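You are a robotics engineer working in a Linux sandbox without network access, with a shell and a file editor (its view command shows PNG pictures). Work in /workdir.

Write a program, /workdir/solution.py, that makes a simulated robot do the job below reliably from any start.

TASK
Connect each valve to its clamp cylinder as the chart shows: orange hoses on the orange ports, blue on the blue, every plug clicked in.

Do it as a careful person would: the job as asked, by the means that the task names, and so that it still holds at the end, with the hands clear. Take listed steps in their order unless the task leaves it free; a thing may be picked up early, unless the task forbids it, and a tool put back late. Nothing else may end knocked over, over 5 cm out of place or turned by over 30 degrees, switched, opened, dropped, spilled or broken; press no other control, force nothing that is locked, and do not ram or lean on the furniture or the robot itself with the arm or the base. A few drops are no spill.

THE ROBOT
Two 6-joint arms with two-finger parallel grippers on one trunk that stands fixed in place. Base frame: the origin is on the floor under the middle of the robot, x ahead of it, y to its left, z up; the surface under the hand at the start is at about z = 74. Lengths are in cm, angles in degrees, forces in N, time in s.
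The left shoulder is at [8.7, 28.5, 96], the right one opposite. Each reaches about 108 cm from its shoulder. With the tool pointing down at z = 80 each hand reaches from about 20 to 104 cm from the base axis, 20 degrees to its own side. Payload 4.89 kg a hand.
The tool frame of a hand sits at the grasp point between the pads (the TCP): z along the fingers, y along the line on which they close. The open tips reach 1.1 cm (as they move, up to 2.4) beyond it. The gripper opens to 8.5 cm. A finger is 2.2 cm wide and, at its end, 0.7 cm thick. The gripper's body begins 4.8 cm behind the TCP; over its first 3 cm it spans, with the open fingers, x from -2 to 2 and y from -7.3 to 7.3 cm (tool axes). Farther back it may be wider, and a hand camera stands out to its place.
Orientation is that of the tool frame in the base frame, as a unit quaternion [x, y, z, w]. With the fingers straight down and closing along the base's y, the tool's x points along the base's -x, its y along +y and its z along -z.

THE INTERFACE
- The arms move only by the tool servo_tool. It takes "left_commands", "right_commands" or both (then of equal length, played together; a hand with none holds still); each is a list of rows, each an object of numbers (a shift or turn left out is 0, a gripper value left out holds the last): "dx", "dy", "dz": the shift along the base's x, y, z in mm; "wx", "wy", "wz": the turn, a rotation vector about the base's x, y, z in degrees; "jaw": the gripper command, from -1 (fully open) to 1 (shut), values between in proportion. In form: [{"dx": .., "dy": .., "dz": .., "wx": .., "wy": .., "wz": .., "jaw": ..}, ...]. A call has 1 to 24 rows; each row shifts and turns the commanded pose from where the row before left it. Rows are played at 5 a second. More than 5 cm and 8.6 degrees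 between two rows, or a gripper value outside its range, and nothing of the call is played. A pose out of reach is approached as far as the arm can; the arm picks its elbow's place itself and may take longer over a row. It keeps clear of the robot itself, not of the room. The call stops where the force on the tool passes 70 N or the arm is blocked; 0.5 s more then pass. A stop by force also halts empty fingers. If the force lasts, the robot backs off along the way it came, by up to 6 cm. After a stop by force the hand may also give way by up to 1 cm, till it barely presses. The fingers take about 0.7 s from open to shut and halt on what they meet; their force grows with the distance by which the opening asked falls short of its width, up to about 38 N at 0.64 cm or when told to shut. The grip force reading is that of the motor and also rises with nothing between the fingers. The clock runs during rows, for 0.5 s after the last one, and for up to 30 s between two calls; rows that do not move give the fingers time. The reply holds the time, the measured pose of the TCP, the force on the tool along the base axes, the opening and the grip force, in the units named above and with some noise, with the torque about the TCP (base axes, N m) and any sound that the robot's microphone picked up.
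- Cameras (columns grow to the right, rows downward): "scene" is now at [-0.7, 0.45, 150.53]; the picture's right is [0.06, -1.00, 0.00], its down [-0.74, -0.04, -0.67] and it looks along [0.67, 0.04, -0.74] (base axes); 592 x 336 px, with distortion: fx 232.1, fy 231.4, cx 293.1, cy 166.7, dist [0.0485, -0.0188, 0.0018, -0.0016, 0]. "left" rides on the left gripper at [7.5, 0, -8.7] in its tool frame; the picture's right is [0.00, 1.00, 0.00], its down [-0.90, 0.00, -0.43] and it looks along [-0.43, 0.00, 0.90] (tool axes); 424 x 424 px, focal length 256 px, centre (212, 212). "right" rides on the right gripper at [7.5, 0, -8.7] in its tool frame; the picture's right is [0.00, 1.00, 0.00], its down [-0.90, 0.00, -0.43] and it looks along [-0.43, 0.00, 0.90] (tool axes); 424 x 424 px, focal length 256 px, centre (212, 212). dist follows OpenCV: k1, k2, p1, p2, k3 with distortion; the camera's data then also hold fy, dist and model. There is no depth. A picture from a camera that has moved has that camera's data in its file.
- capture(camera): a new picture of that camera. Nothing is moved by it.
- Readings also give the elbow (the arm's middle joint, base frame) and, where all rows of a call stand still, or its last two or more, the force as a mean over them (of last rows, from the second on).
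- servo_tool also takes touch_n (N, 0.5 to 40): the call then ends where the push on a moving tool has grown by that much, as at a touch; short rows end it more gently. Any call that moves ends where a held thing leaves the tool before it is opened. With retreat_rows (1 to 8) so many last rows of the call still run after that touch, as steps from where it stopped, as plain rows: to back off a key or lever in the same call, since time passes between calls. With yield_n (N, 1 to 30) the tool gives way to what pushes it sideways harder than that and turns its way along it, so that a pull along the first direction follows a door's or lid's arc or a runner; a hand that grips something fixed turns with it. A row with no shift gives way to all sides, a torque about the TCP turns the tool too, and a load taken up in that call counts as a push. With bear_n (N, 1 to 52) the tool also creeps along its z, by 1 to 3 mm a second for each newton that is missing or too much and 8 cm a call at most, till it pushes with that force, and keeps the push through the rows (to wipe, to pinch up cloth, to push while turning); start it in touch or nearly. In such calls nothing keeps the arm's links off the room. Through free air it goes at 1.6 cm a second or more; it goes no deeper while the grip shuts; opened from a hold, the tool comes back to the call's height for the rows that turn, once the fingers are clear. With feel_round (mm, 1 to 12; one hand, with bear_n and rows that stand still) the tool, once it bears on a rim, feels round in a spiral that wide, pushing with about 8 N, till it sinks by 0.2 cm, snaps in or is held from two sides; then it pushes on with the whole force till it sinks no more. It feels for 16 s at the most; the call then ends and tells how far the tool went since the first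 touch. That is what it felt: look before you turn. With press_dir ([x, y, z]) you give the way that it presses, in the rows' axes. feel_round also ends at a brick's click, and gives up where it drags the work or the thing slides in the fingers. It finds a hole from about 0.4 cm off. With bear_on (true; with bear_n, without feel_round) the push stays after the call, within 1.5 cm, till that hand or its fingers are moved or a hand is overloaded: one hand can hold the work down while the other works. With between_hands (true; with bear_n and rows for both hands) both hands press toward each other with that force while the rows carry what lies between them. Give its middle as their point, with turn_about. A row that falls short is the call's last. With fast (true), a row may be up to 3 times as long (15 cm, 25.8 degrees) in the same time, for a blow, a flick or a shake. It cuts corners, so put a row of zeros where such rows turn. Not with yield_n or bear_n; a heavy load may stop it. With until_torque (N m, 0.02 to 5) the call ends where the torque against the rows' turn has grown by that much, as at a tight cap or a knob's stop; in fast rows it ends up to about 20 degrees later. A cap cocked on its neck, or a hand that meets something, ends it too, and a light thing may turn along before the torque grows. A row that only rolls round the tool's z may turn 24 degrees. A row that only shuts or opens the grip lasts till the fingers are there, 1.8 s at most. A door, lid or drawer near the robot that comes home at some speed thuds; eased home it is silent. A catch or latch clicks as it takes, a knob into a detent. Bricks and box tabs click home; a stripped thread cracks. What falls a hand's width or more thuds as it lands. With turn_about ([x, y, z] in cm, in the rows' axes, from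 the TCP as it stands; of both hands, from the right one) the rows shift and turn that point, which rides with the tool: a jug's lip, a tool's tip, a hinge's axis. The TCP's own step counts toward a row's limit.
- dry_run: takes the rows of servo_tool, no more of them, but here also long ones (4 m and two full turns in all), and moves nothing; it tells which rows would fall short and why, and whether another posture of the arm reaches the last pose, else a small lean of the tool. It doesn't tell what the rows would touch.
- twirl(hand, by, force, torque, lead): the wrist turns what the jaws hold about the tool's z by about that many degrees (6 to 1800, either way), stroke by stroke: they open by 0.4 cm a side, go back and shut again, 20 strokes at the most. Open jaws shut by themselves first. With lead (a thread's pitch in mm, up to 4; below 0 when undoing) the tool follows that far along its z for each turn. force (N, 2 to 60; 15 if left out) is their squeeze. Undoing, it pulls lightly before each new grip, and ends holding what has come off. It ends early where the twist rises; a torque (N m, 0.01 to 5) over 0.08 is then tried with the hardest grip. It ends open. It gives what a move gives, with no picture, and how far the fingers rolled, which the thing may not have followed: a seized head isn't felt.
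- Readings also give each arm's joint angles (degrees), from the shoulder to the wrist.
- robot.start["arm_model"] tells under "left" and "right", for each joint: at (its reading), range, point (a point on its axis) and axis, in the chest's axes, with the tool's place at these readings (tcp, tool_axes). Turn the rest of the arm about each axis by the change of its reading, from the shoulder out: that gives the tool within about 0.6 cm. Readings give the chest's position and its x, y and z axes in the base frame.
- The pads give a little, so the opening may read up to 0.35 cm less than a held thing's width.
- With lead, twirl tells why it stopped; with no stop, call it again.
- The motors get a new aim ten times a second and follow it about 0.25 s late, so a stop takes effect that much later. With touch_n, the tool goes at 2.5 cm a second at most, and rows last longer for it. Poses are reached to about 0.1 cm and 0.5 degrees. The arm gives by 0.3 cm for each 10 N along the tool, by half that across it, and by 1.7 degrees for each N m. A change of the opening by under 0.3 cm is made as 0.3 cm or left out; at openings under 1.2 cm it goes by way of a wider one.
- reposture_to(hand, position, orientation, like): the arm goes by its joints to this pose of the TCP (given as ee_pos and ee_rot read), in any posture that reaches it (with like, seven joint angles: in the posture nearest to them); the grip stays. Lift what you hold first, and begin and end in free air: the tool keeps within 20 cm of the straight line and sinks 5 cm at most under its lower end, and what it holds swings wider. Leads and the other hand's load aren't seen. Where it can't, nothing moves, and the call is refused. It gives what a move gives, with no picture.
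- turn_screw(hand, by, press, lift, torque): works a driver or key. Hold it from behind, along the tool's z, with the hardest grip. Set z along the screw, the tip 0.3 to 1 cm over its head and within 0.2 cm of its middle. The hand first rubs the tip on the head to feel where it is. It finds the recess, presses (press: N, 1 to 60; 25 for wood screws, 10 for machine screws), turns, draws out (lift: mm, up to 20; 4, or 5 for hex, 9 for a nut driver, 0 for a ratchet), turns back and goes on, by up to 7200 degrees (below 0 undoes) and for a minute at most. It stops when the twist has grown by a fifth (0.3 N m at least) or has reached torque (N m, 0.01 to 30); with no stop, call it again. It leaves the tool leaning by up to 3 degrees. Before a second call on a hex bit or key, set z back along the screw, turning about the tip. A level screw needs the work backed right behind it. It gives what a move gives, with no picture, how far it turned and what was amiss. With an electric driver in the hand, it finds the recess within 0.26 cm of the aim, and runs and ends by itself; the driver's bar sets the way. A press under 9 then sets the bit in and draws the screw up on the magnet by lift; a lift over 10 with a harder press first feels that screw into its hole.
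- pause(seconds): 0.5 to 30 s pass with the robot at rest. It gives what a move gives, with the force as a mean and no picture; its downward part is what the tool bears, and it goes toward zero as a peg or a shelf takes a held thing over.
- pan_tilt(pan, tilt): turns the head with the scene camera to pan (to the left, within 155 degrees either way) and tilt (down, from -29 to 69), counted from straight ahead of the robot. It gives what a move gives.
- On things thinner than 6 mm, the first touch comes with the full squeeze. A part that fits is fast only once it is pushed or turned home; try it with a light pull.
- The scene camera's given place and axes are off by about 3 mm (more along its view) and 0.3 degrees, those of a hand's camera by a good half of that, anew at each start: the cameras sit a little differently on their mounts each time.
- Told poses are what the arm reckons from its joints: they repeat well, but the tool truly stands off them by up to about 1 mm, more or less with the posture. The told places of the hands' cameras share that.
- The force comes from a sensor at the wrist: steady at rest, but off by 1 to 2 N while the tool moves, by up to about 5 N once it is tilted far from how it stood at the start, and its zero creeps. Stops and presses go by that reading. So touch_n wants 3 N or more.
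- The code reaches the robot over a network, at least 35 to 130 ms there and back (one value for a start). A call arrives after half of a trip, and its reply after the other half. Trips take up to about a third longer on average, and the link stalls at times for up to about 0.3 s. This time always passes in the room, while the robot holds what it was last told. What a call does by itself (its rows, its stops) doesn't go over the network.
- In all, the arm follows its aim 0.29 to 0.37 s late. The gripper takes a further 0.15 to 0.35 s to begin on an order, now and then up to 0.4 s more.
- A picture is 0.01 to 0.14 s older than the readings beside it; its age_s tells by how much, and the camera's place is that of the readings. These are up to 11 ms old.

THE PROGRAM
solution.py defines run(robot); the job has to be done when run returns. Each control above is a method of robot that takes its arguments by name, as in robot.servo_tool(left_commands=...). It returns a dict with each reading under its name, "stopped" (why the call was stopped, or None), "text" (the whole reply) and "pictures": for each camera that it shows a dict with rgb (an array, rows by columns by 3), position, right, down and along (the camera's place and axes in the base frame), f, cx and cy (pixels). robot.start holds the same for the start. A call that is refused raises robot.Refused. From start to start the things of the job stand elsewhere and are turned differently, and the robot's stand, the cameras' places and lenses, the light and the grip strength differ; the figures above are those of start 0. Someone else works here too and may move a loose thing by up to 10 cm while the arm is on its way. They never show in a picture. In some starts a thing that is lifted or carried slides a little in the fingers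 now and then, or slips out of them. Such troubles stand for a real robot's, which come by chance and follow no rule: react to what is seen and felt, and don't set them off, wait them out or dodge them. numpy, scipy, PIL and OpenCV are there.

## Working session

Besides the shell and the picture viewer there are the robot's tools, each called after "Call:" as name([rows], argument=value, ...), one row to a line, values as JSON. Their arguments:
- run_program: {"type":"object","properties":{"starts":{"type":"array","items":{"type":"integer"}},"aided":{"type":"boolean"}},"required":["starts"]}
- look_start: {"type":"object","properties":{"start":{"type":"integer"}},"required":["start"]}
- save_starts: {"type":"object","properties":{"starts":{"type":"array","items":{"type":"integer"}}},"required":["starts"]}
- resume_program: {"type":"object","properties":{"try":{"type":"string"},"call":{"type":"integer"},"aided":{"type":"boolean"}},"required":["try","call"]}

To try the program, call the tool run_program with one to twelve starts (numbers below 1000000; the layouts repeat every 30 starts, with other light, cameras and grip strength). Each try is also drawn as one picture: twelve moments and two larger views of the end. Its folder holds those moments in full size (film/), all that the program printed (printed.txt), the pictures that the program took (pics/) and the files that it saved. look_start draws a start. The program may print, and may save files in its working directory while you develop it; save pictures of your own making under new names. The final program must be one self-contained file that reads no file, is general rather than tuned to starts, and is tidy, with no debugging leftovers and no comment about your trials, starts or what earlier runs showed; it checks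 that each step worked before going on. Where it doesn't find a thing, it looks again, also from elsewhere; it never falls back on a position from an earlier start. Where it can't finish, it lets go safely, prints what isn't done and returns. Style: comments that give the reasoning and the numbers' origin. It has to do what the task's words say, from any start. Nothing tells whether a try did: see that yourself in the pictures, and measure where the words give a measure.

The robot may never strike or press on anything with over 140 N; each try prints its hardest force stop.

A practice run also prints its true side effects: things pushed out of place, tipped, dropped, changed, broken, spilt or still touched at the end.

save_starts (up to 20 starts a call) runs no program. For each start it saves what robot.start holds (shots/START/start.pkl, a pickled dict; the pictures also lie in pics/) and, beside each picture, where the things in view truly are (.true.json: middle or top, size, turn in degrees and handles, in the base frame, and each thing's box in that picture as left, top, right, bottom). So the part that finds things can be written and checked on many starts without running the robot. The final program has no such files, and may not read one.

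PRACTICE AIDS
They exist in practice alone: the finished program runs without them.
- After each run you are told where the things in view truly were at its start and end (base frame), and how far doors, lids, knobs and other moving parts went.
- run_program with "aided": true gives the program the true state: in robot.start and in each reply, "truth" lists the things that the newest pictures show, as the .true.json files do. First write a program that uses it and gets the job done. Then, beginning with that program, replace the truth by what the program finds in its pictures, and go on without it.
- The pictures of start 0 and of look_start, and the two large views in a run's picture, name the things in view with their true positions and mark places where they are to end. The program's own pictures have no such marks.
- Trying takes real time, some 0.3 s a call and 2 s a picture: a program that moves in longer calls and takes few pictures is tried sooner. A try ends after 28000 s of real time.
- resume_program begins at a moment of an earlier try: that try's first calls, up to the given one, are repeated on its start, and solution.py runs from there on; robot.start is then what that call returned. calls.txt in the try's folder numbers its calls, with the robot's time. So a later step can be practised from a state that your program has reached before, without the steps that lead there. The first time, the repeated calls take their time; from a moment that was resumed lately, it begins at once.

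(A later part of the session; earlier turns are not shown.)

Call:
run_program(starts=[60,61,63,64,65,66,67,68,69,70,73,74])

```text
start 60: the program ran to its end; ended at 821 s after 463 calls; force stops 0; side effects: none; picture: runs/037_start60/film.png
truly, at the start (base frame, cm): orange air hose middle [49.6, -29.5, 74.4]; orange hose plug middle [48.0, -18.4, 74.8], turned -4.0 degrees; orange hose plug middle [52.6, -18.7, 74.8], turned -4.0 degrees; blue air hose middle [52.2, 34.0, 74.4]; blue hose plug middle [44.2, 26.2, 74.8], turned 146.0 degrees; blue hose plug middle [48.0, 23.6, 74.8], turned 146.0 degrees; orange air hose middle [64.0, 37.4, 74.6]; orange hose plug middle [58.2, 27.7, 74.8], turned 160.0 degrees; orange hose plug middle [62.2, 26.4, 74.8], turned 159.0 degrees; blue air hose middle [60.8, -27.7, 74.4]; blue hose plug middle [57.6, -17.0, 74.8], turned 5.0 degrees; blue hose plug middle [62.1, -16.6, 74.8], turned 5.0 degrees; orange air hose middle [74.0, -28.1, 74.4]; orange hose plug middle [66.4, -19.7, 74.8], turned 30.0 degrees; orange hose plug middle [71.1, -17.2, 74.8], turned 27.0 degrees; blue air hose middle [66.7, 37.9, 74.5]
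truly, at the end (base frame, cm): orange air hose middle [71.6, 8.9, 89.9]; orange hose plug middle [74.9, 17.9, 80.1], turned -149.0 degrees; orange hose plug middle [65.8, 1.0, 80.1], turned 164.0 degrees; blue air hose middle [68.4, 6.8, 89.8]; blue hose plug middle [74.9, 14.3, 80.1], turned 15.0 degrees; blue hose plug middle [59.2, 1.0, 80.1], turned 64.0 degrees; orange air hose middle [70.8, 2.7, 90.6]; orange hose plug middle [65.9, 9.0, 80.1], turned 95.0 degrees; orange hose plug middle [74.9, -4.3, 80.1], turned 104.0 degrees; blue air hose middle [66.2, -2.9, 90.3]; blue hose plug middle [74.9, -0.5, 80.1], turned -165.0 degrees; blue hose plug middle [59.2, -7.0, 80.1], turned -168.0 degrees; orange air hose middle [69.3, 12.6, 90.7]; orange hose plug middle [74.9, 10.5, 80.1], turned 135.0 degrees; orange hose plug middle [65.8, 17.0, 80.1], turned 158.0 degrees; blue air hose middle [67.7, 0.8, 89.4]
The chart shows V1 to C3, V2 to C1, V3 to C4, V4 to C2
Trouble: the plug is not where it should be
All eight hoses are on, every plug clicked in.
done 8 sounds []

start 61: the program ran to its end; ended at 747 s after 430 calls; force stops 0; side effects: none; picture: runs/037_start61/film.png
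truly, at the start (base frame, cm): orange air hose middle [50.1, -38.1, 74.4]; orange hose plug middle [45.2, -28.0, 74.8], turned 14.0 degrees; orange hose plug middle [49.6, -26.9, 74.8], turned 14.0 degrees; blue air hose middle [45.5, 21.0, 74.4]; blue hose plug middle [44.4, 9.8, 74.8], turned -174.0 degrees; blue hose plug middle [49.0, 10.3, 74.8], turned -174.0 degrees; orange air hose middle [59.9, 25.9, 74.4]; orange hose plug middle [60.1, 14.7, 74.8], turned -167.0 degrees; orange hose plug middle [64.6, 15.7, 74.8], turned -167.0 degrees; blue air hose middle [66.6, -36.1, 74.4]; blue hose plug middle [62.5, -25.6, 74.8], turned 10.0 degrees; blue hose plug middle [67.0, -24.8, 74.8], turned 10.0 degrees; orange air hose middle [73.7, -40.5, 74.4]; orange hose plug middle [72.3, -29.3, 74.8], turned -5.0 degrees; orange hose plug middle [76.9, -29.7, 74.8], turned -5.0 degrees; blue air hose middle [74.4, 26.5, 74.4]
truly, at the end (base frame, cm): orange air hose middle [75.4, -7.1, 90.5]; orange hose plug middle [79.9, -14.3, 80.1], turned -180.0 degrees; orange hose plug middle [70.8, -1.0, 80.1], turned 179.0 degrees; blue air hose middle [73.4, -3.3, 89.8]; blue hose plug middle [79.9, 4.3, 80.1], turned 15.0 degrees; blue hose plug middle [64.2, -9.0, 80.1], turned 65.0 degrees; orange air hose middle [76.4, -1.2, 90.1]; orange hose plug middle [79.9, 7.9, 80.1], turned 30.0 degrees; orange hose plug middle [70.8, -9.0, 80.1], turned 75.0 degrees; blue air hose middle [71.1, -12.8, 90.3]; blue hose plug middle [79.9, -10.5, 80.1], turned -165.0 degrees; blue hose plug middle [64.2, -17.0, 80.1], turned -172.0 degrees; orange air hose middle [74.7, 3.6, 90.9]; orange hose plug middle [79.9, 0.5, 80.1], turned 136.0 degrees; orange hose plug middle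 [70.8, 7.0, 80.1], turned 134.0 degrees; blue air hose middle [72.5, -9.0, 89.5]
The chart shows V1 to C3, V2 to C1, V3 to C4, V4 to C2
All eight hoses are on, every plug clicked in.
done 8 sounds []

start 63: the program ran to its end; ended at 765 s after 437 calls; force stops 0; side effects: none; picture: runs/037_start63/film.png
truly, at the start (base frame, cm): orange air hose middle [50.4, -38.2, 74.4]; orange hose plug middle [46.5, -27.6, 74.8], turned 9.0 degrees; orange hose plug middle [51.0, -26.9, 74.8], turned 9.0 degrees; blue air hose middle [41.0, 21.2, 74.4]; blue hose plug middle [41.1, 10.0, 74.8], turned -168.0 degrees; blue hose plug middle [45.6, 11.0, 74.8], turned -168.0 degrees; orange air hose middle [56.5, 26.8, 74.7]; orange hose plug middle [55.1, 16.2, 75.0], turned -15.0 degrees; orange hose plug middle [58.2, 16.1, 74.8], turned 16.0 degrees; blue air hose middle [60.2, -42.7, 74.4]; blue hose plug middle [59.1, -31.5, 74.8], turned -6.0 degrees; blue hose plug middle [63.7, -32.0, 74.8], turned -6.0 degrees; orange air hose middle [70.9, -39.0, 74.4]; orange hose plug middle [67.6, -28.2, 74.8], turned 5.0 degrees; orange hose plug middle [72.2, -27.8, 74.8], turned 5.0 degrees; blue air hose middle [68.5, 25.8, 74.4]
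truly, at the end (base frame, cm): orange air hose middle [69.1, -10.6, 89.9]; orange hose plug middle [74.9, -6.9, 80.1], turned -151.0 degrees; orange hose plug middle [65.8, -17.0, 80.1], turned -111.0 degrees; blue air hose middle [67.3, 2.4, 90.2]; blue hose plug middle [59.2, 7.0, 80.1], turned 158.0 degrees; blue hose plug middle [74.9, -3.1, 80.1], turned 136.0 degrees; orange air hose middle [70.0, -7.8, 90.5]; orange hose plug middle [74.9, -14.3, 80.1], turned -78.0 degrees; orange hose plug middle [65.8, -1.0, 80.1], turned -74.0 degrees; blue air hose middle [67.5, -9.5, 89.5]; blue hose plug middle [74.9, -17.9, 80.1], turned 151.0 degrees; blue hose plug middle [59.2, -1.0, 80.1], turned 164.0 degrees; orange air hose middle [69.8, 3.7, 90.9]; orange hose plug middle [74.9, 0.5, 80.1], turned 134.0 degrees; orange hose plug middle [65.8, 7.0, 80.1], turned 131.0 degrees; blue air hose middle [68.5, -3.4, 89.7]
The chart shows V1 to C3, V2 to C1, V3 to C4, V4 to C2
All eight hoses are on, every plug clicked in.
done 8 sounds []

start 64: the program ran to its end; ended at 1084 s after 601 calls; force stops 0; side effects: none; picture: runs/037_start64/film.png
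truly, at the start (base frame, cm): orange air hose middle [49.0, -33.9, 74.4]; orange hose plug middle [50.0, -22.7, 74.8], turned -17.0 degrees; orange hose plug middle [54.4, -24.0, 74.8], turned -17.0 degrees; blue air hose middle [52.4, 20.0, 74.4]; blue hose plug middle [46.2, 10.6, 74.8], turned 158.0 degrees; blue hose plug middle [50.5, 8.9, 74.8], turned 158.0 degrees; orange air hose middle [69.6, 26.3, 74.4]; orange hose plug middle [64.2, 16.5, 74.8], turned 163.0 degrees; orange hose plug middle [68.6, 15.1, 74.8], turned 163.0 degrees; blue air hose middle [67.3, -37.4, 74.4]; blue hose plug middle [64.6, -26.5, 74.8], turned 2.0 degrees; blue hose plug middle [69.2, -26.3, 74.8], turned 2.0 degrees; orange air hose middle [81.3, -36.0, 74.7]; orange hose plug middle [78.3, -25.1, 74.8], turned 5.0 degrees; orange hose plug middle [81.8, -25.1, 74.9], turned 10.0 degrees; blue air hose middle [78.0, 29.9, 74.4]
truly, at the end (base frame, cm): orange air hose middle [80.0, 3.8, 91.0]; orange hose plug middle [84.9, 0.5, 80.1], turned 136.0 degrees; orange hose plug middle [75.8, 7.0, 80.2], turned 130.0 degrees; blue air hose middle [78.4, -3.6, 89.7]; blue hose plug middle [84.9, 4.2, 80.2], turned 16.0 degrees; blue hose plug middle [69.2, -9.0, 80.1], turned 52.0 degrees; orange air hose middle [81.6, -1.3, 90.0]; orange hose plug middle [84.9, 7.9, 80.1], turned 48.0 degrees; orange hose plug middle [75.8, -9.0, 80.1], turned 79.0 degrees; blue air hose middle [77.1, 2.0, 90.2]; blue hose plug middle [84.9, -3.1, 80.1], turned 135.0 degrees; blue hose plug middle [69.2, 7.0, 80.1], turned 177.0 degrees; orange air hose middle [81.3, -7.0, 90.5]; orange hose plug middle [84.9, -14.3, 80.1], turned 62.0 degrees; orange hose plug middle [75.8, -1.0,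 80.1], turned 154.0 degrees; blue air hose middle [77.3, -16.3, 89.8]
The chart shows V1 to C3, V2 to C1, V3 to C4, V4 to C2
Trouble: the plug did not click in
Trouble: the plug is not where it should be
All eight hoses are on, every plug clicked in.
done 8 sounds []

start 65: the program ran to its end; ended at 814 s after 442 calls; force stops 0; side effects: none; picture: runs/037_start65/film.png
truly, at the start (base frame, cm): orange air hose middle [50.3, -25.6, 74.4]; orange hose plug middle [49.8, -14.3, 74.8], turned -9.0 degrees; orange hose plug middle [54.3, -15.1, 74.8], turned -9.0 degrees; blue air hose middle [44.5, 26.1, 74.4]; blue hose plug middle [48.4, 15.6, 74.8], turned -148.0 degrees; blue hose plug middle [52.3, 18.1, 74.8], turned -148.0 degrees; orange air hose middle [64.8, 31.0, 74.4]; orange hose plug middle [68.3, 20.3, 74.8], turned -150.0 degrees; orange hose plug middle [72.3, 22.6, 74.8], turned -150.0 degrees; blue air hose middle [65.8, -33.8, 74.4]; blue hose plug middle [65.3, -22.5, 74.8], turned -10.0 degrees; blue hose plug middle [69.9, -23.3, 74.8], turned -9.0 degrees; orange air hose middle [74.8, -30.7, 74.4]; orange hose plug middle [77.5, -19.8, 74.8], turned -26.0 degrees; orange hose plug middle [81.6, -21.8, 74.8], turned -26.0 degrees; blue air hose middle [79.4, 37.3, 74.4]
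truly, at the end (base frame, cm): orange air hose middle [80.8, -2.0, 90.5]; orange hose plug middle [84.9, -9.3, 80.1], turned 179.0 degrees; orange hose plug middle [75.9, 4.0, 80.1], turned 176.0 degrees; blue air hose middle [77.1, 7.1, 90.2]; blue hose plug middle [69.2, 12.0, 80.1], turned 176.0 degrees; blue hose plug middle [84.9, 1.9, 80.1], turned 135.0 degrees; orange air hose middle [79.5, -5.8, 90.0]; orange hose plug middle [84.9, -1.9, 80.1], turned 3.0 degrees; orange hose plug middle [75.8, -12.0, 80.1], turned 76.0 degrees; blue air hose middle [77.2, -4.0, 89.5]; blue hose plug middle [84.9, -12.9, 80.1], turned 150.0 degrees; blue hose plug middle [69.2, 4.0, 80.1], turned 162.0 degrees; orange air hose middle [79.7, 8.4, 90.9]; orange hose plug middle [84.9, 5.5, 80.1], turned 135.0 degrees; orange hose plug middle [75.8, 12.0, 80.1], turned 134.0 degrees; blue air hose middle [78.4, 1.5, 89.7]
The chart shows V1 to C3, V2 to C1, V3 to C4, V4 to C2
All eight hoses are on, every plug clicked in.
done 8 sounds []

start 66: the program ran to its end; ended at 817 s after 474 calls; force stops 0; side effects: none; picture: runs/037_start66/film.png
truly, at the start (base frame, cm): orange air hose middle [53.5, -32.0, 74.4]; orange hose plug middle [48.1, -22.1, 74.8], turned 16.0 degrees; orange hose plug middle [52.5, -20.8, 74.8], turned 17.0 degrees; blue air hose middle [54.4, 25.1, 74.6]; blue hose plug middle [46.9, 16.7, 74.8], turned 152.0 degrees; blue hose plug middle [51.0, 14.5, 74.8], turned 152.0 degrees; orange air hose middle [59.8, 32.1, 74.4]; orange hose plug middle [54.3, 22.4, 74.8], turned 162.0 degrees; orange hose plug middle [58.7, 21.0, 74.8], turned 162.0 degrees; blue air hose middle [64.2, -34.0, 74.4]; blue hose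 plug middle [64.1, -22.8, 74.8], turned -11.0 degrees; blue hose plug middle [68.6, -23.7, 74.8], turned -11.0 degrees; orange air hose middle [73.9, -31.0, 74.4]; orange hose plug middle [73.0, -19.8, 74.8], turned -8.0 degrees; orange hose plug middle [77.6, -20.4, 74.8], turned -7.0 degrees; blue air hose middle [70.1, 32.0, 74.4]
truly, at the end (base frame, cm): orange air hose middle [74.4, -6.0, 90.7]; orange hose plug middle [79.9, -1.9, 80.1], turned -165.0 degrees; orange hose plug middle [70.8, -12.0, 80.1], turned -108.0 degrees; blue air hose middle [70.8, -5.9, 88.9]; blue hose plug middle [64.3, 4.0, 80.2], turned -157.0 degrees; blue hose plug middle [79.9, -12.9, 80.1], turned 66.0 degrees; orange air hose middle [75.5, -2.8, 90.5]; orange hose plug middle [79.9, -9.3, 80.1], turned -101.0 degrees; orange hose plug middle [70.9, 4.0, 80.1], turned 91.0 degrees; blue air hose middle [72.5, -7.8, 90.3]; blue hose plug middle [79.9, -5.5, 80.1], turned -165.0 degrees; blue hose plug middle [64.2, -12.0, 80.1], turned -172.0 degrees; orange air hose middle [74.9, 8.7, 90.9]; orange hose plug middle [79.9, 5.5, 80.1], turned 135.0 degrees; orange hose plug middle [70.8, 12.0, 80.1], turned 130.0 degrees; blue air hose middle [73.6, 1.4, 89.7]
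The chart shows V1 to C3, V2 to C1, V3 to C4, V4 to C2
Trouble: the plug did not click in
All eight hoses are on, every plug clicked in.
done 8 sounds []

start 67: the program ran to its end; ended at 791 s after 443 calls; force stops 0; side effects: none; picture: runs/037_start67/film.png
truly, at the start (base frame, cm): orange air hose middle [61.8, -34.3, 74.4]; orange hose plug middle [61.8, -23.1, 74.8], turned -12.0 degrees; orange hose plug middle [66.3, -24.0, 74.8], turned -12.0 degrees; blue air hose middle [49.0, 21.8, 74.4]; blue hose plug middle [51.9, 10.9, 74.8], turned -154.0 degrees; blue hose plug middle [56.0, 12.9, 74.8], turned -154.0 degrees; orange air hose middle [68.5, 30.1, 74.4]; orange hose plug middle [61.5, 21.3, 74.8], turned 153.0 degrees; orange hose plug middle [65.6, 19.3, 74.8], turned 153.0 degrees; blue air hose middle [76.6, -36.7, 74.4]; blue hose plug middle [72.0, -26.4, 74.8], turned 12.0 degrees; blue hose plug middle [76.5, -25.4, 74.8], turned 12.0 degrees; orange air hose middle [85.9, -38.5, 74.4]; orange hose plug middle [81.0, -28.4, 74.8], turned 15.0 degrees; orange hose plug middle [84.6, -27.5, 74.8], turned 19.0 degrees; blue air hose middle [81.5, 30.6, 74.4]
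truly, at the end (base frame, cm): orange air hose middle [84.8, -4.8, 90.3]; orange hose plug middle [89.9, -1.9, 80.1], turned -180.0 degrees; orange hose plug middle [80.8, -12.0, 80.1], turned -110.0 degrees; blue air hose middle [82.2, 7.2, 90.2]; blue hose plug middle [74.2, 12.0, 80.1], turned 170.0 degrees; blue hose plug middle [89.9, 1.9, 80.1], turned 135.0 degrees; orange air hose middle [86.7, 3.6, 90.0]; orange hose plug middle [89.9, 12.9, 80.1], turned 30.0 degrees; orange hose plug middle [80.8, -4.0, 80.1], turned 77.0 degrees; blue air hose middle [82.1, -4.7, 89.5]; blue hose plug middle [89.9, -12.9, 80.1], turned 150.0 degrees; blue hose plug middle [74.2, 4.0, 80.1], turned 164.0 degrees; orange air hose middle [84.8, 8.6, 90.9]; orange hose plug middle [89.9, 5.5, 80.1], turned 135.0 degrees; orange hose plug middle [80.8, 12.0, 80.1], turned 133.0 degrees; blue air hose middle [83.4, 1.4, 89.7]
The chart shows V1 to C3, V2 to C1, V3 to C4, V4 to C2
All eight hoses are on, every plug clicked in.
done 8 sounds []

start 68: the program ran to its end; ended at 1620 s after 927 calls; force stops 1, the hardest at 88 N; side effects: none; picture: runs/037_start68/film.png
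truly, at the start (base frame, cm): orange air hose middle [51.0, -43.3, 74.4]; orange hose plug middle [45.5, -33.4, 74.8], turned 17.0 degrees; orange hose plug middle [49.9, -32.1, 74.8], turned 17.0 degrees; blue air hose middle [59.2, 27.1, 74.7]; blue hose plug middle [51.9, 18.6, 74.8], turned 151.0 degrees; blue hose plug middle [55.5, 16.6, 74.9], turned 148.0 degrees; orange air hose middle [62.4, 24.0, 76.2]; orange hose plug middle [62.9, 13.2, 74.8], turned -164.0 degrees; orange hose plug middle [66.8, 14.0, 75.0], turned 115.0 degrees; blue air hose middle [64.7, -43.7, 74.6]; blue hose plug middle [61.6, -32.8, 74.8], turned 6.0 degrees; blue hose plug middle [64.3, -32.9, 74.9], turned 16.0 degrees; orange air hose middle [70.2, -42.1, 74.7]; orange hose plug middle [71.0, -31.3, 74.8], turned -17.0 degrees; orange hose plug middle [74.1, -31.5, 74.8], turned -10.0 degrees; blue air hose middle [72.6, 21.3, 74.4]
truly, at the end (base frame, cm): orange air hose middle [75.5, -1.0, 91.0]; orange hose plug middle [79.9, -4.5, 80.1], turned 165.0 degrees; orange hose plug middle [70.8, 2.0, 80.1], turned 134.0 degrees; blue air hose middle [72.9, -8.3, 89.7]; blue hose plug middle [64.2, -14.0, 80.1], turned -165.0 degrees; blue hose plug middle [79.9, -0.7, 80.1], turned -137.0 degrees; orange air hose middle [74.8, -14.5, 89.8]; orange hose plug middle [79.9, -11.9, 80.1], turned -75.0 degrees; orange hose plug middle [70.8, -22.0, 80.1], turned 16.0 degrees; blue air hose middle [72.4, -14.3, 89.5]; blue hose plug middle [79.9, -22.9, 80.1], turned 107.0 degrees; blue hose plug middle [64.2, -6.0, 80.1], turned 165.0 degrees; orange air hose middle [75.8, -12.3, 90.5]; orange hose plug middle [79.9, -19.3, 80.1], turned 59.0 degrees; orange hose plug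 middle [70.9, -6.0, 80.2], turned -179.0 degrees; blue air hose middle [72.0, -19.7, 90.4]
The chart shows V1 to C3, V2 to C1, V3 to C4, V4 to C2
Trouble: the plug is not where it should be
Trouble: the plug is not where it should be
Trouble: the plug is not where it should be
Trouble: the plug is not where it should be
Trouble: the plug is not where it should be
Trouble: the plug did not click in
All eight hoses are on, every plug clicked in.
done 8 sounds ['thud']

start 69: the program ran to its end; ended at 1021 s after 607 calls; force stops 0; side effects: none; picture: runs/037_start69/film.png
truly, at the start (base frame, cm): orange air hose middle [40.8, -14.1, 74.4]; orange hose plug middle [45.3, -3.8, 74.8], turned -35.0 degrees; orange hose plug middle [49.0, -6.5, 74.8], turned -35.0 degrees; blue air hose middle [57.8, 45.0, 74.4]; blue hose plug middle [50.7, 36.3, 74.8], turned 152.0 degrees; blue hose plug middle [54.7, 34.2, 74.8], turned 152.0 degrees; orange air hose middle [68.2, 43.0, 74.4]; orange hose plug middle [63.3, 32.8, 74.8], turned 166.0 degrees; orange hose plug middle [67.8, 31.7, 74.8], turned 166.0 degrees; blue air hose middle [58.9, -24.3, 74.4]; blue hose plug middle [57.3, -13.2, 74.8], turned -3.0 degrees; blue hose plug middle [61.9, -13.4, 74.8], turned -3.0 degrees; orange air hose middle [61.0, -26.4, 74.8]; orange hose plug middle [64.1, -15.8, 75.0], turned 171.0 degrees; orange hose plug middle [66.5, -17.5, 74.8], turned 140.0 degrees; blue air hose middle [76.4, 49.1, 74.4]
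truly, at the end (base frame, cm): orange air hose middle [74.8, 18.6, 90.9]; orange hose plug middle [79.9, 15.5, 80.1], turned 135.0 degrees; orange hose plug middle [70.8, 22.0, 80.1], turned 134.0 degrees; blue air hose middle [73.4, 11.5, 89.7]; blue hose plug middle [79.9, 19.3, 80.1], turned 15.0 degrees; blue hose plug middle [64.2, 6.0, 80.1], turned 50.0 degrees; orange air hose middle [76.6, 13.7, 90.0]; orange hose plug middle [79.9, 22.9, 80.1], turned 31.0 degrees; orange hose plug middle [70.8, 6.0, 80.1], turned 81.0 degrees; blue air hose middle [70.6, 4.6, 88.8]; blue hose plug middle [79.9, -2.9, 80.1], turned -30.0 degrees; blue hose plug middle [64.2, 14.0, 80.1], turned -178.0 degrees; orange air hose middle [74.8, 7.4, 90.5]; orange hose plug middle [70.9, 14.0, 80.1], turned -42.0 degrees; orange hose plug middle [79.9, 0.7, 80.1], turned -179.0 degrees; blue air hose middle [71.7, 16.0, 90.2]
The chart shows V1 to C3, V2 to C1, V3 to C4, V4 to C2
All eight hoses are on, every plug clicked in.
done 8 sounds []

start 70: the program ran to its end; ended at 797 s after 435 calls; force stops 0; side effects: none; picture: runs/037_start70/film.png
truly, at the start (base frame, cm): orange air hose middle [50.6, -33.0, 74.4]; orange hose plug middle [43.8, -24.1, 74.8], turned 25.0 degrees; orange hose plug middle [47.9, -22.0, 74.8], turned 27.0 degrees; blue air hose middle [49.4, 25.8, 74.4]; blue hose plug middle [49.1, 14.6, 74.8], turned -170.0 degrees; blue hose plug middle [53.6, 15.4, 74.8], turned -170.0 degrees; orange air hose middle [56.2, 32.6, 74.7]; orange hose plug middle [56.9, 22.0, 75.0], turned -4.0 degrees; orange hose plug middle [60.3, 22.5, 74.8], turned 29.0 degrees; blue air hose middle [60.5, -38.9, 74.4]; blue hose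 plug middle [57.5, -27.9, 74.8], turned 4.0 degrees; blue hose plug middle [62.6, -27.9, 74.8], turned 2.0 degrees; orange air hose middle [69.2, -42.6, 74.4]; orange hose plug middle [67.0, -31.7, 74.8], turned -1.0 degrees; orange hose plug middle [71.6, -31.6, 74.8], turned -2.0 degrees; blue air hose middle [70.8, 27.1, 74.4]
truly, at the end (base frame, cm): orange air hose middle [69.7, 3.6, 90.9]; orange hose plug middle [74.9, 0.5, 80.1], turned 135.0 degrees; orange hose plug middle [65.8, 7.0, 80.1], turned 159.0 degrees; blue air hose middle [68.5, -3.4, 89.8]; blue hose plug middle [74.9, 4.2, 80.1], turned 16.0 degrees; blue hose plug middle [59.2, -8.9, 80.1], turned 79.0 degrees; orange air hose middle [70.0, -7.7, 90.6]; orange hose plug middle [74.9, -14.3, 80.1], turned -67.0 degrees; orange hose plug middle [65.8, -1.0, 80.1], turned -68.0 degrees; blue air hose middle [67.3, 2.4, 90.2]; blue hose plug middle [74.9, -3.1, 80.1], turned 135.0 degrees; blue hose plug middle [59.2, 7.0, 80.1], turned 142.0 degrees; orange air hose middle [70.5, -9.9, 90.4]; orange hose plug middle [74.9, -6.9, 80.1], turned -150.0 degrees; orange hose plug middle [65.8, -17.0, 80.1], turned -106.0 degrees; blue air hose middle [67.4, -9.6, 89.5]
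The chart shows V1 to C3, V2 to C1, V3 to C4, V4 to C2
All eight hoses are on, every plug clicked in.
done 8 sounds []

start 73: the program ran to its end; ended at 1082 s after 645 calls; force stops 0; side effects: none; picture: runs/037_start73/film.png
truly, at the start (base frame, cm): orange air hose middle [55.2, -35.5, 74.4]; orange hose plug middle [59.2, -24.9, 74.8], turned -32.0 degrees; orange hose plug middle [63.0, -27.4, 74.8], turned -32.0 degrees; blue air hose middle [51.7, 28.5, 74.4]; blue hose plug middle [49.4, 17.5, 74.8], turned -180.0 degrees; blue hose plug middle [54.0, 17.5, 74.8], turned -180.0 degrees; orange air hose middle [60.5, 31.5, 74.4]; orange hose plug middle [64.7, 21.1, 74.8], turned -146.0 degrees; orange hose plug middle [68.5, 23.6, 74.8], turned -146.0 degrees; blue air hose middle [68.4, -31.5, 74.4]; blue hose plug middle [66.8, -20.3, 74.8], turned -4.0 degrees; blue hose plug middle [71.4, -20.6, 74.8], turned -4.0 degrees; orange air hose middle [75.8, -30.7, 74.4]; orange hose plug middle [76.9, -19.5, 74.8], turned -18.0 degrees; orange hose plug middle [81.3, -20.9, 74.8], turned -18.0 degrees; blue air hose middle [75.5, 32.8, 74.4]
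truly, at the end (base frame, cm): orange air hose middle [81.0, -1.9, 90.4]; orange hose plug middle [84.9, -9.3, 80.1], turned 95.0 degrees; orange hose plug middle [75.8, 4.0, 80.1], turned 178.0 degrees; blue air hose middle [78.0, 1.5, 89.8]; blue hose plug middle [84.9, 9.3, 80.1], turned 16.0 degrees; blue hose plug middle [69.2, -4.0, 80.1], turned 6.0 degrees; orange air hose middle [80.3, -5.9, 90.6]; orange hose plug middle [84.9, -1.9, 80.1], turned 0.0 degrees; orange hose plug middle [75.8, -12.0, 80.1], turned 78.0 degrees; blue air hose middle [76.9, -5.1, 89.4]; blue hose plug middle [84.9, -12.9, 80.1], turned 101.0 degrees; blue hose plug middle [69.2, 4.0, 80.1], turned 160.0 degrees; orange air hose middle [79.1, 6.9, 90.5]; orange hose plug middle [84.9, 5.5, 80.1], turned 135.0 degrees; orange hose plug middle [75.8, 12.0, 80.1], turned 130.0 degrees; blue air hose middle [76.8, -10.3, 90.2]
The chart shows V1 to C3, V2 to C1, V3 to C4, V4 to C2
Trouble: the plug did not click in
Trouble: the plug is not where it should be
All eight hoses are on, every plug clicked in.
done 8 sounds []

start 74: the program ran to its end; ended at 871 s after 480 calls; force stops 0; side effects: none; picture: runs/037_start74/film.png
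truly, at the start (base frame, cm): orange air hose middle [51.6, -25.3, 74.4]; orange hose plug middle [50.0, -14.2, 74.8], turned -4.0 degrees; orange hose plug middle [54.6, -14.5, 74.8], turned -4.0 degrees; blue air hose middle [49.9, 40.4, 74.4]; blue hose plug middle [50.0, 29.2, 74.8], turned -168.0 degrees; blue hose plug middle [54.5, 30.1, 74.8], turned -168.0 degrees; orange air hose middle [65.0, 43.5, 74.4]; orange hose plug middle [62.3, 32.5, 74.8], turned 178.0 degrees; orange hose plug middle [66.9, 32.4, 74.8], turned 178.0 degrees; blue air hose middle [60.2, -25.8, 74.4]; blue hose plug middle [58.0, -14.8, 74.8], turned -1.0 degrees; blue hose plug middle [62.6, -14.8, 74.8], turned 0.0 degrees; orange air hose middle [68.7, -26.1, 74.4]; orange hose plug middle [66.8, -15.0, 74.8], turned -2.0 degrees; orange hose plug middle [71.4, -15.1, 74.8], turned -2.0 degrees; blue air hose middle [78.4, 38.4, 74.4]
truly, at the end (base frame, cm): orange air hose middle [73.2, -0.7, 90.3]; orange hose plug middle [79.9, 3.1, 80.2], turned -164.0 degrees; orange hose plug middle [70.8, -7.0, 80.1], turned -102.0 degrees; blue air hose middle [73.8, 6.3, 89.6]; blue hose plug middle [79.9, 14.2, 80.1], turned 16.0 degrees; blue hose plug middle [64.3, 1.0, 80.1], turned 54.0 degrees; orange air hose middle [76.9, 8.5, 89.9]; orange hose plug middle [79.9, 17.9, 80.1], turned 30.0 degrees; orange hose plug middle [70.8, 1.0, 80.1], turned 79.0 degrees; blue air hose middle [71.5, -3.2, 90.4]; blue hose plug middle [79.9, -0.5, 80.1], turned -165.0 degrees; blue hose plug middle [64.2, -7.0, 80.1], turned -172.0 degrees; orange air hose middle [74.8, 13.6, 90.9]; orange hose plug middle [79.9, 10.5, 80.1], turned 135.0 degrees; orange hose plug middle [70.8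, 17.0, 80.1], turned 132.0 degrees; blue air hose middle [73.2, 1.4, 89.4]
The chart shows V1 to C3, V2 to C1, V3 to C4, V4 to C2
Trouble: the plug is not where it should be
All eight hoses are on, every plug clicked in.
done 8 sounds []
```

```bash
cd /workdir; ls; ls src; wc -l src/*.py; grep -E "BLOCKED|thud|TROUBLE|stopped" runs/037_start68/log.txt | head -30
```

```text
base.py
build.sh
crop.py
e1.py
e2.py
e3.py
e4.py
e5.py
e6.py
e7.py
e8.py
ed.py
geo.py
k1.py
kin.py
lf
lg
log.txt
m1.py
mkres.py
mont.py
off.py
old025.py
old_f_job.py
pics
rigs.npy
runs
shots
show.py
show2.py
solution.py
src
src_025
src_027
src_035
src_037
start0
t1.py
t10.py
t11.py
t12.py
t13.py
t14.py
t15.py
t16.py
t17.py
t18.py
t19.py
t2.py
t20.py
t21.py
t22.py
t23.py
t24.py
t25.py
t26.py
t27.py
t28.py
t29.py
t3.py
t30.py
t31.py
t32.py
t33.py
t34.py
t4.py
t5.py
t6.py
t7.py
t8.py
t9.py
v
x1.py
x2.py
x3.py
a_geometry.py
b_arms.py
c_view.py
d_vision.py
e_bench.py
f_plan.py
g_job.py
x_data.py
y_debug.py
z_f2.py
z_f3.py
z_faults.py
z_resume.py
   180 src/a_geometry.py
   202 src/b_arms.py
   100 src/c_view.py
   219 src/d_vision.py
    99 src/e_bench.py
   161 src/f_plan.py
   668 src/g_job.py
    14 src/x_data.py
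   125 src/y_debug.py
     8 src/z_f2.py
    42 src/z_f3.py
    33 src/z_faults.py
    18 src/z_resume.py
  1869 total
  81.1   TROUBLE in take : the plug is not where it should be
 203.1   TROUBLE in take : the plug is not where it should be
 293.0    play right {'touch_n': 19} | stopped in row 15 (right hand) touch |  F [0.8 1.  0.5] tip [-15.74  -4.13  -0.96]
 296.1    play right {'touch_n': 30} | stopped in row 12 (right hand) touch | snap F [-2.1 -0.5  0.2] tip [-15.69  -4.09  -1.41]
 303.4    play left {'touch_n': 19} | stopped in row 16 (left hand) touch |  F [2.9 0.2 1.8] tip [ 0.08  9.24 -0.98]
 306.8    play left {'touch_n': 30} | stopped in row 15 (left hand) touch | snap F [ 3.6 -0.2  3.1] tip [ 0.07  9.23 -1.37]
 376.5    play right {'touch_n': 19} | stopped in row 16 (right hand) touch |  F [ 0.8 -0.6  1.4] tip [ 0.03  5.48 -1.04]
 379.8    play right {'touch_n': 30} | stopped in row 14 (right hand) touch | snap F [1.2 0.2 2.9] tip [ 0.03  5.51 -1.45]
 387.2    play left {'touch_n': 19} | stopped in row 16 (left hand) touch |  F [ 3.7 -0.1 -3.2] tip [-8.98 11.9  -1.22]
 390.4    play left {'touch_n': 30} | stopped in row 13 (left hand) touch | snap F [1.7 0.5 3.6] tip [-9.   11.9  -1.45]
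 460.7    play right {'touch_n': 19} | stopped in row 9 (right hand) touch |  F [ 0.1 -0.2  1.1] tip [0.16 1.93 0.33]
 466.4    play right {'touch_n': 19} | stopped in row 14 (right hand) touch |  F [ 0.1  0.2 -0.3] tip [ 0.05  2.14 -0.56]
 469.2    play right {'touch_n': 30} | stopped in row 12 (right hand) touch | snap F [ 0.1 -0.4 -5.4] tip [ 0.1   2.15 -1.06]
 476.4    play left {'touch_n': 19} | stopped in row 15 (left hand) touch | snap F [ 0.1  1.2 -8.7] tip [-15.68  11.97  -1.4 ]
 546.1    play left {'touch_n': 19} | stopped in row 11 (left hand) touch |  F [1.5 0.5 1.5] tip [ 0.01 12.89 -0.1 ]
 552.3    play left {'touch_n': 19} | stopped in row 16 (left hand) touch |  F [ 2.  -0.3  1.9] tip [ 0.13 12.64 -0.82]
 555.2    play left {'touch_n': 30} | stopped in row 12 (left hand) touch |  F [1.5 0.4 2.5] tip [ 0.15 12.66 -0.97]
 567.1    play right {'touch_n': 19} | stopped in row 15 (right hand) touch |  F [ 1.4 -2.  -2.8] tip [-9.09 -4.06 -1.16]
 570.1    play right {'touch_n': 30} | stopped in row 12 (right hand) touch | snap F [-1.1 -2.9  3.3] tip [-9.07 -4.03 -1.43]
 623.0   TROUBLE in take : the plug is not where it should be
 756.6    play left {'touch_n': 19} | stopped in row 16 (left hand) touch |  F [2.5 1.8 1.2] tip [ -8.97 -12.04  -0.87]
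 759.7    play left {'touch_n': 30} | stopped in row 12 (left hand) touch | snap F [3.1 2.  0.8] tip [ -8.99 -12.02  -1.37]
 766.8    play right {'touch_n': 19} | stopped in row 16 (right hand) touch |  F [-0.1 -0.6  2.3] tip [ 0.07 -1.99 -1.03]
 769.7    play right {'touch_n': 30} | stopped in row 12 (right hand) touch | snap F [-0.2 -0.4  2.9] tip [ 0.05 -1.98 -1.44]
 775.1   BLOCKED {'left': [0.1, -0.1, 0.0], 'right': [0.2, -0.3, 0.9]} time_s: 775.1 left_ee_pos: [67.03, -20.9, 85.12] left_ee_rot: [0.124, 0.941, -0.042, 0.311] left_wrist_force: [1.8, 0.9, -0.4] left_torque: [-0.1, 0.2, -0.12] left_finger_gap: 2.69 left_grip_force: 0.0 left_joint angles: [41.2, 53.1, 0.0, 72.0, 158.8, 105.1, 21.6] left_elbow: [31.11, 19.1, 121.5] right_ee_pos: [80.71, -15.27, 84
 778.9    play left {} | stopped in row 6 (right hand): the force on the tool passed its limit at 88 N (the readings are from after the stop); the commanded pose is now the measured one | pop F [ 3.3  2.2 -1.3] tcp [ 65.59 -20.5   87.58]
 778.9    play right {} | stopped in row 6 (right hand): the force on the tool passed its limit at 88 N (the readings are from after the stop); the commanded pose is now the measured one | pop F [ 0.6 -0.4 -1.8] tcp [ 80.75 -17.09  85.36]
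 778.9   BLOCKED {'left': [-5.3, 1.4, 7.2], 'right': [2.3, -7.1, 9.9]} time_s: 778.9 left_ee_pos: [65.59, -20.5, 87.58] left_ee_rot: [0.123, 0.942, -0.041, 0.31] left_wrist_force: [3.3, 2.2, -1.3] left_torque: [-0.27, 0.23, -0.19] left_finger_gap: 2.69 left_grip_force: 0.1 left_joint angles: [41.8, 49.5, 0.0, 74.6, 157.6, 105.6, 22.2] left_elbow: [29.6, 19.9, 123.6] right_ee_pos: [80.75, -17.09, 85
 794.1    play left {} | None | thud F [0.3 1.  0.9] tcp [ 62.96  34.04 101.95]
 794.1    play right {} | None | thud F [ 0.2  0.2 -0.4] tcp [ 62.81 -54.02 101.97]
```

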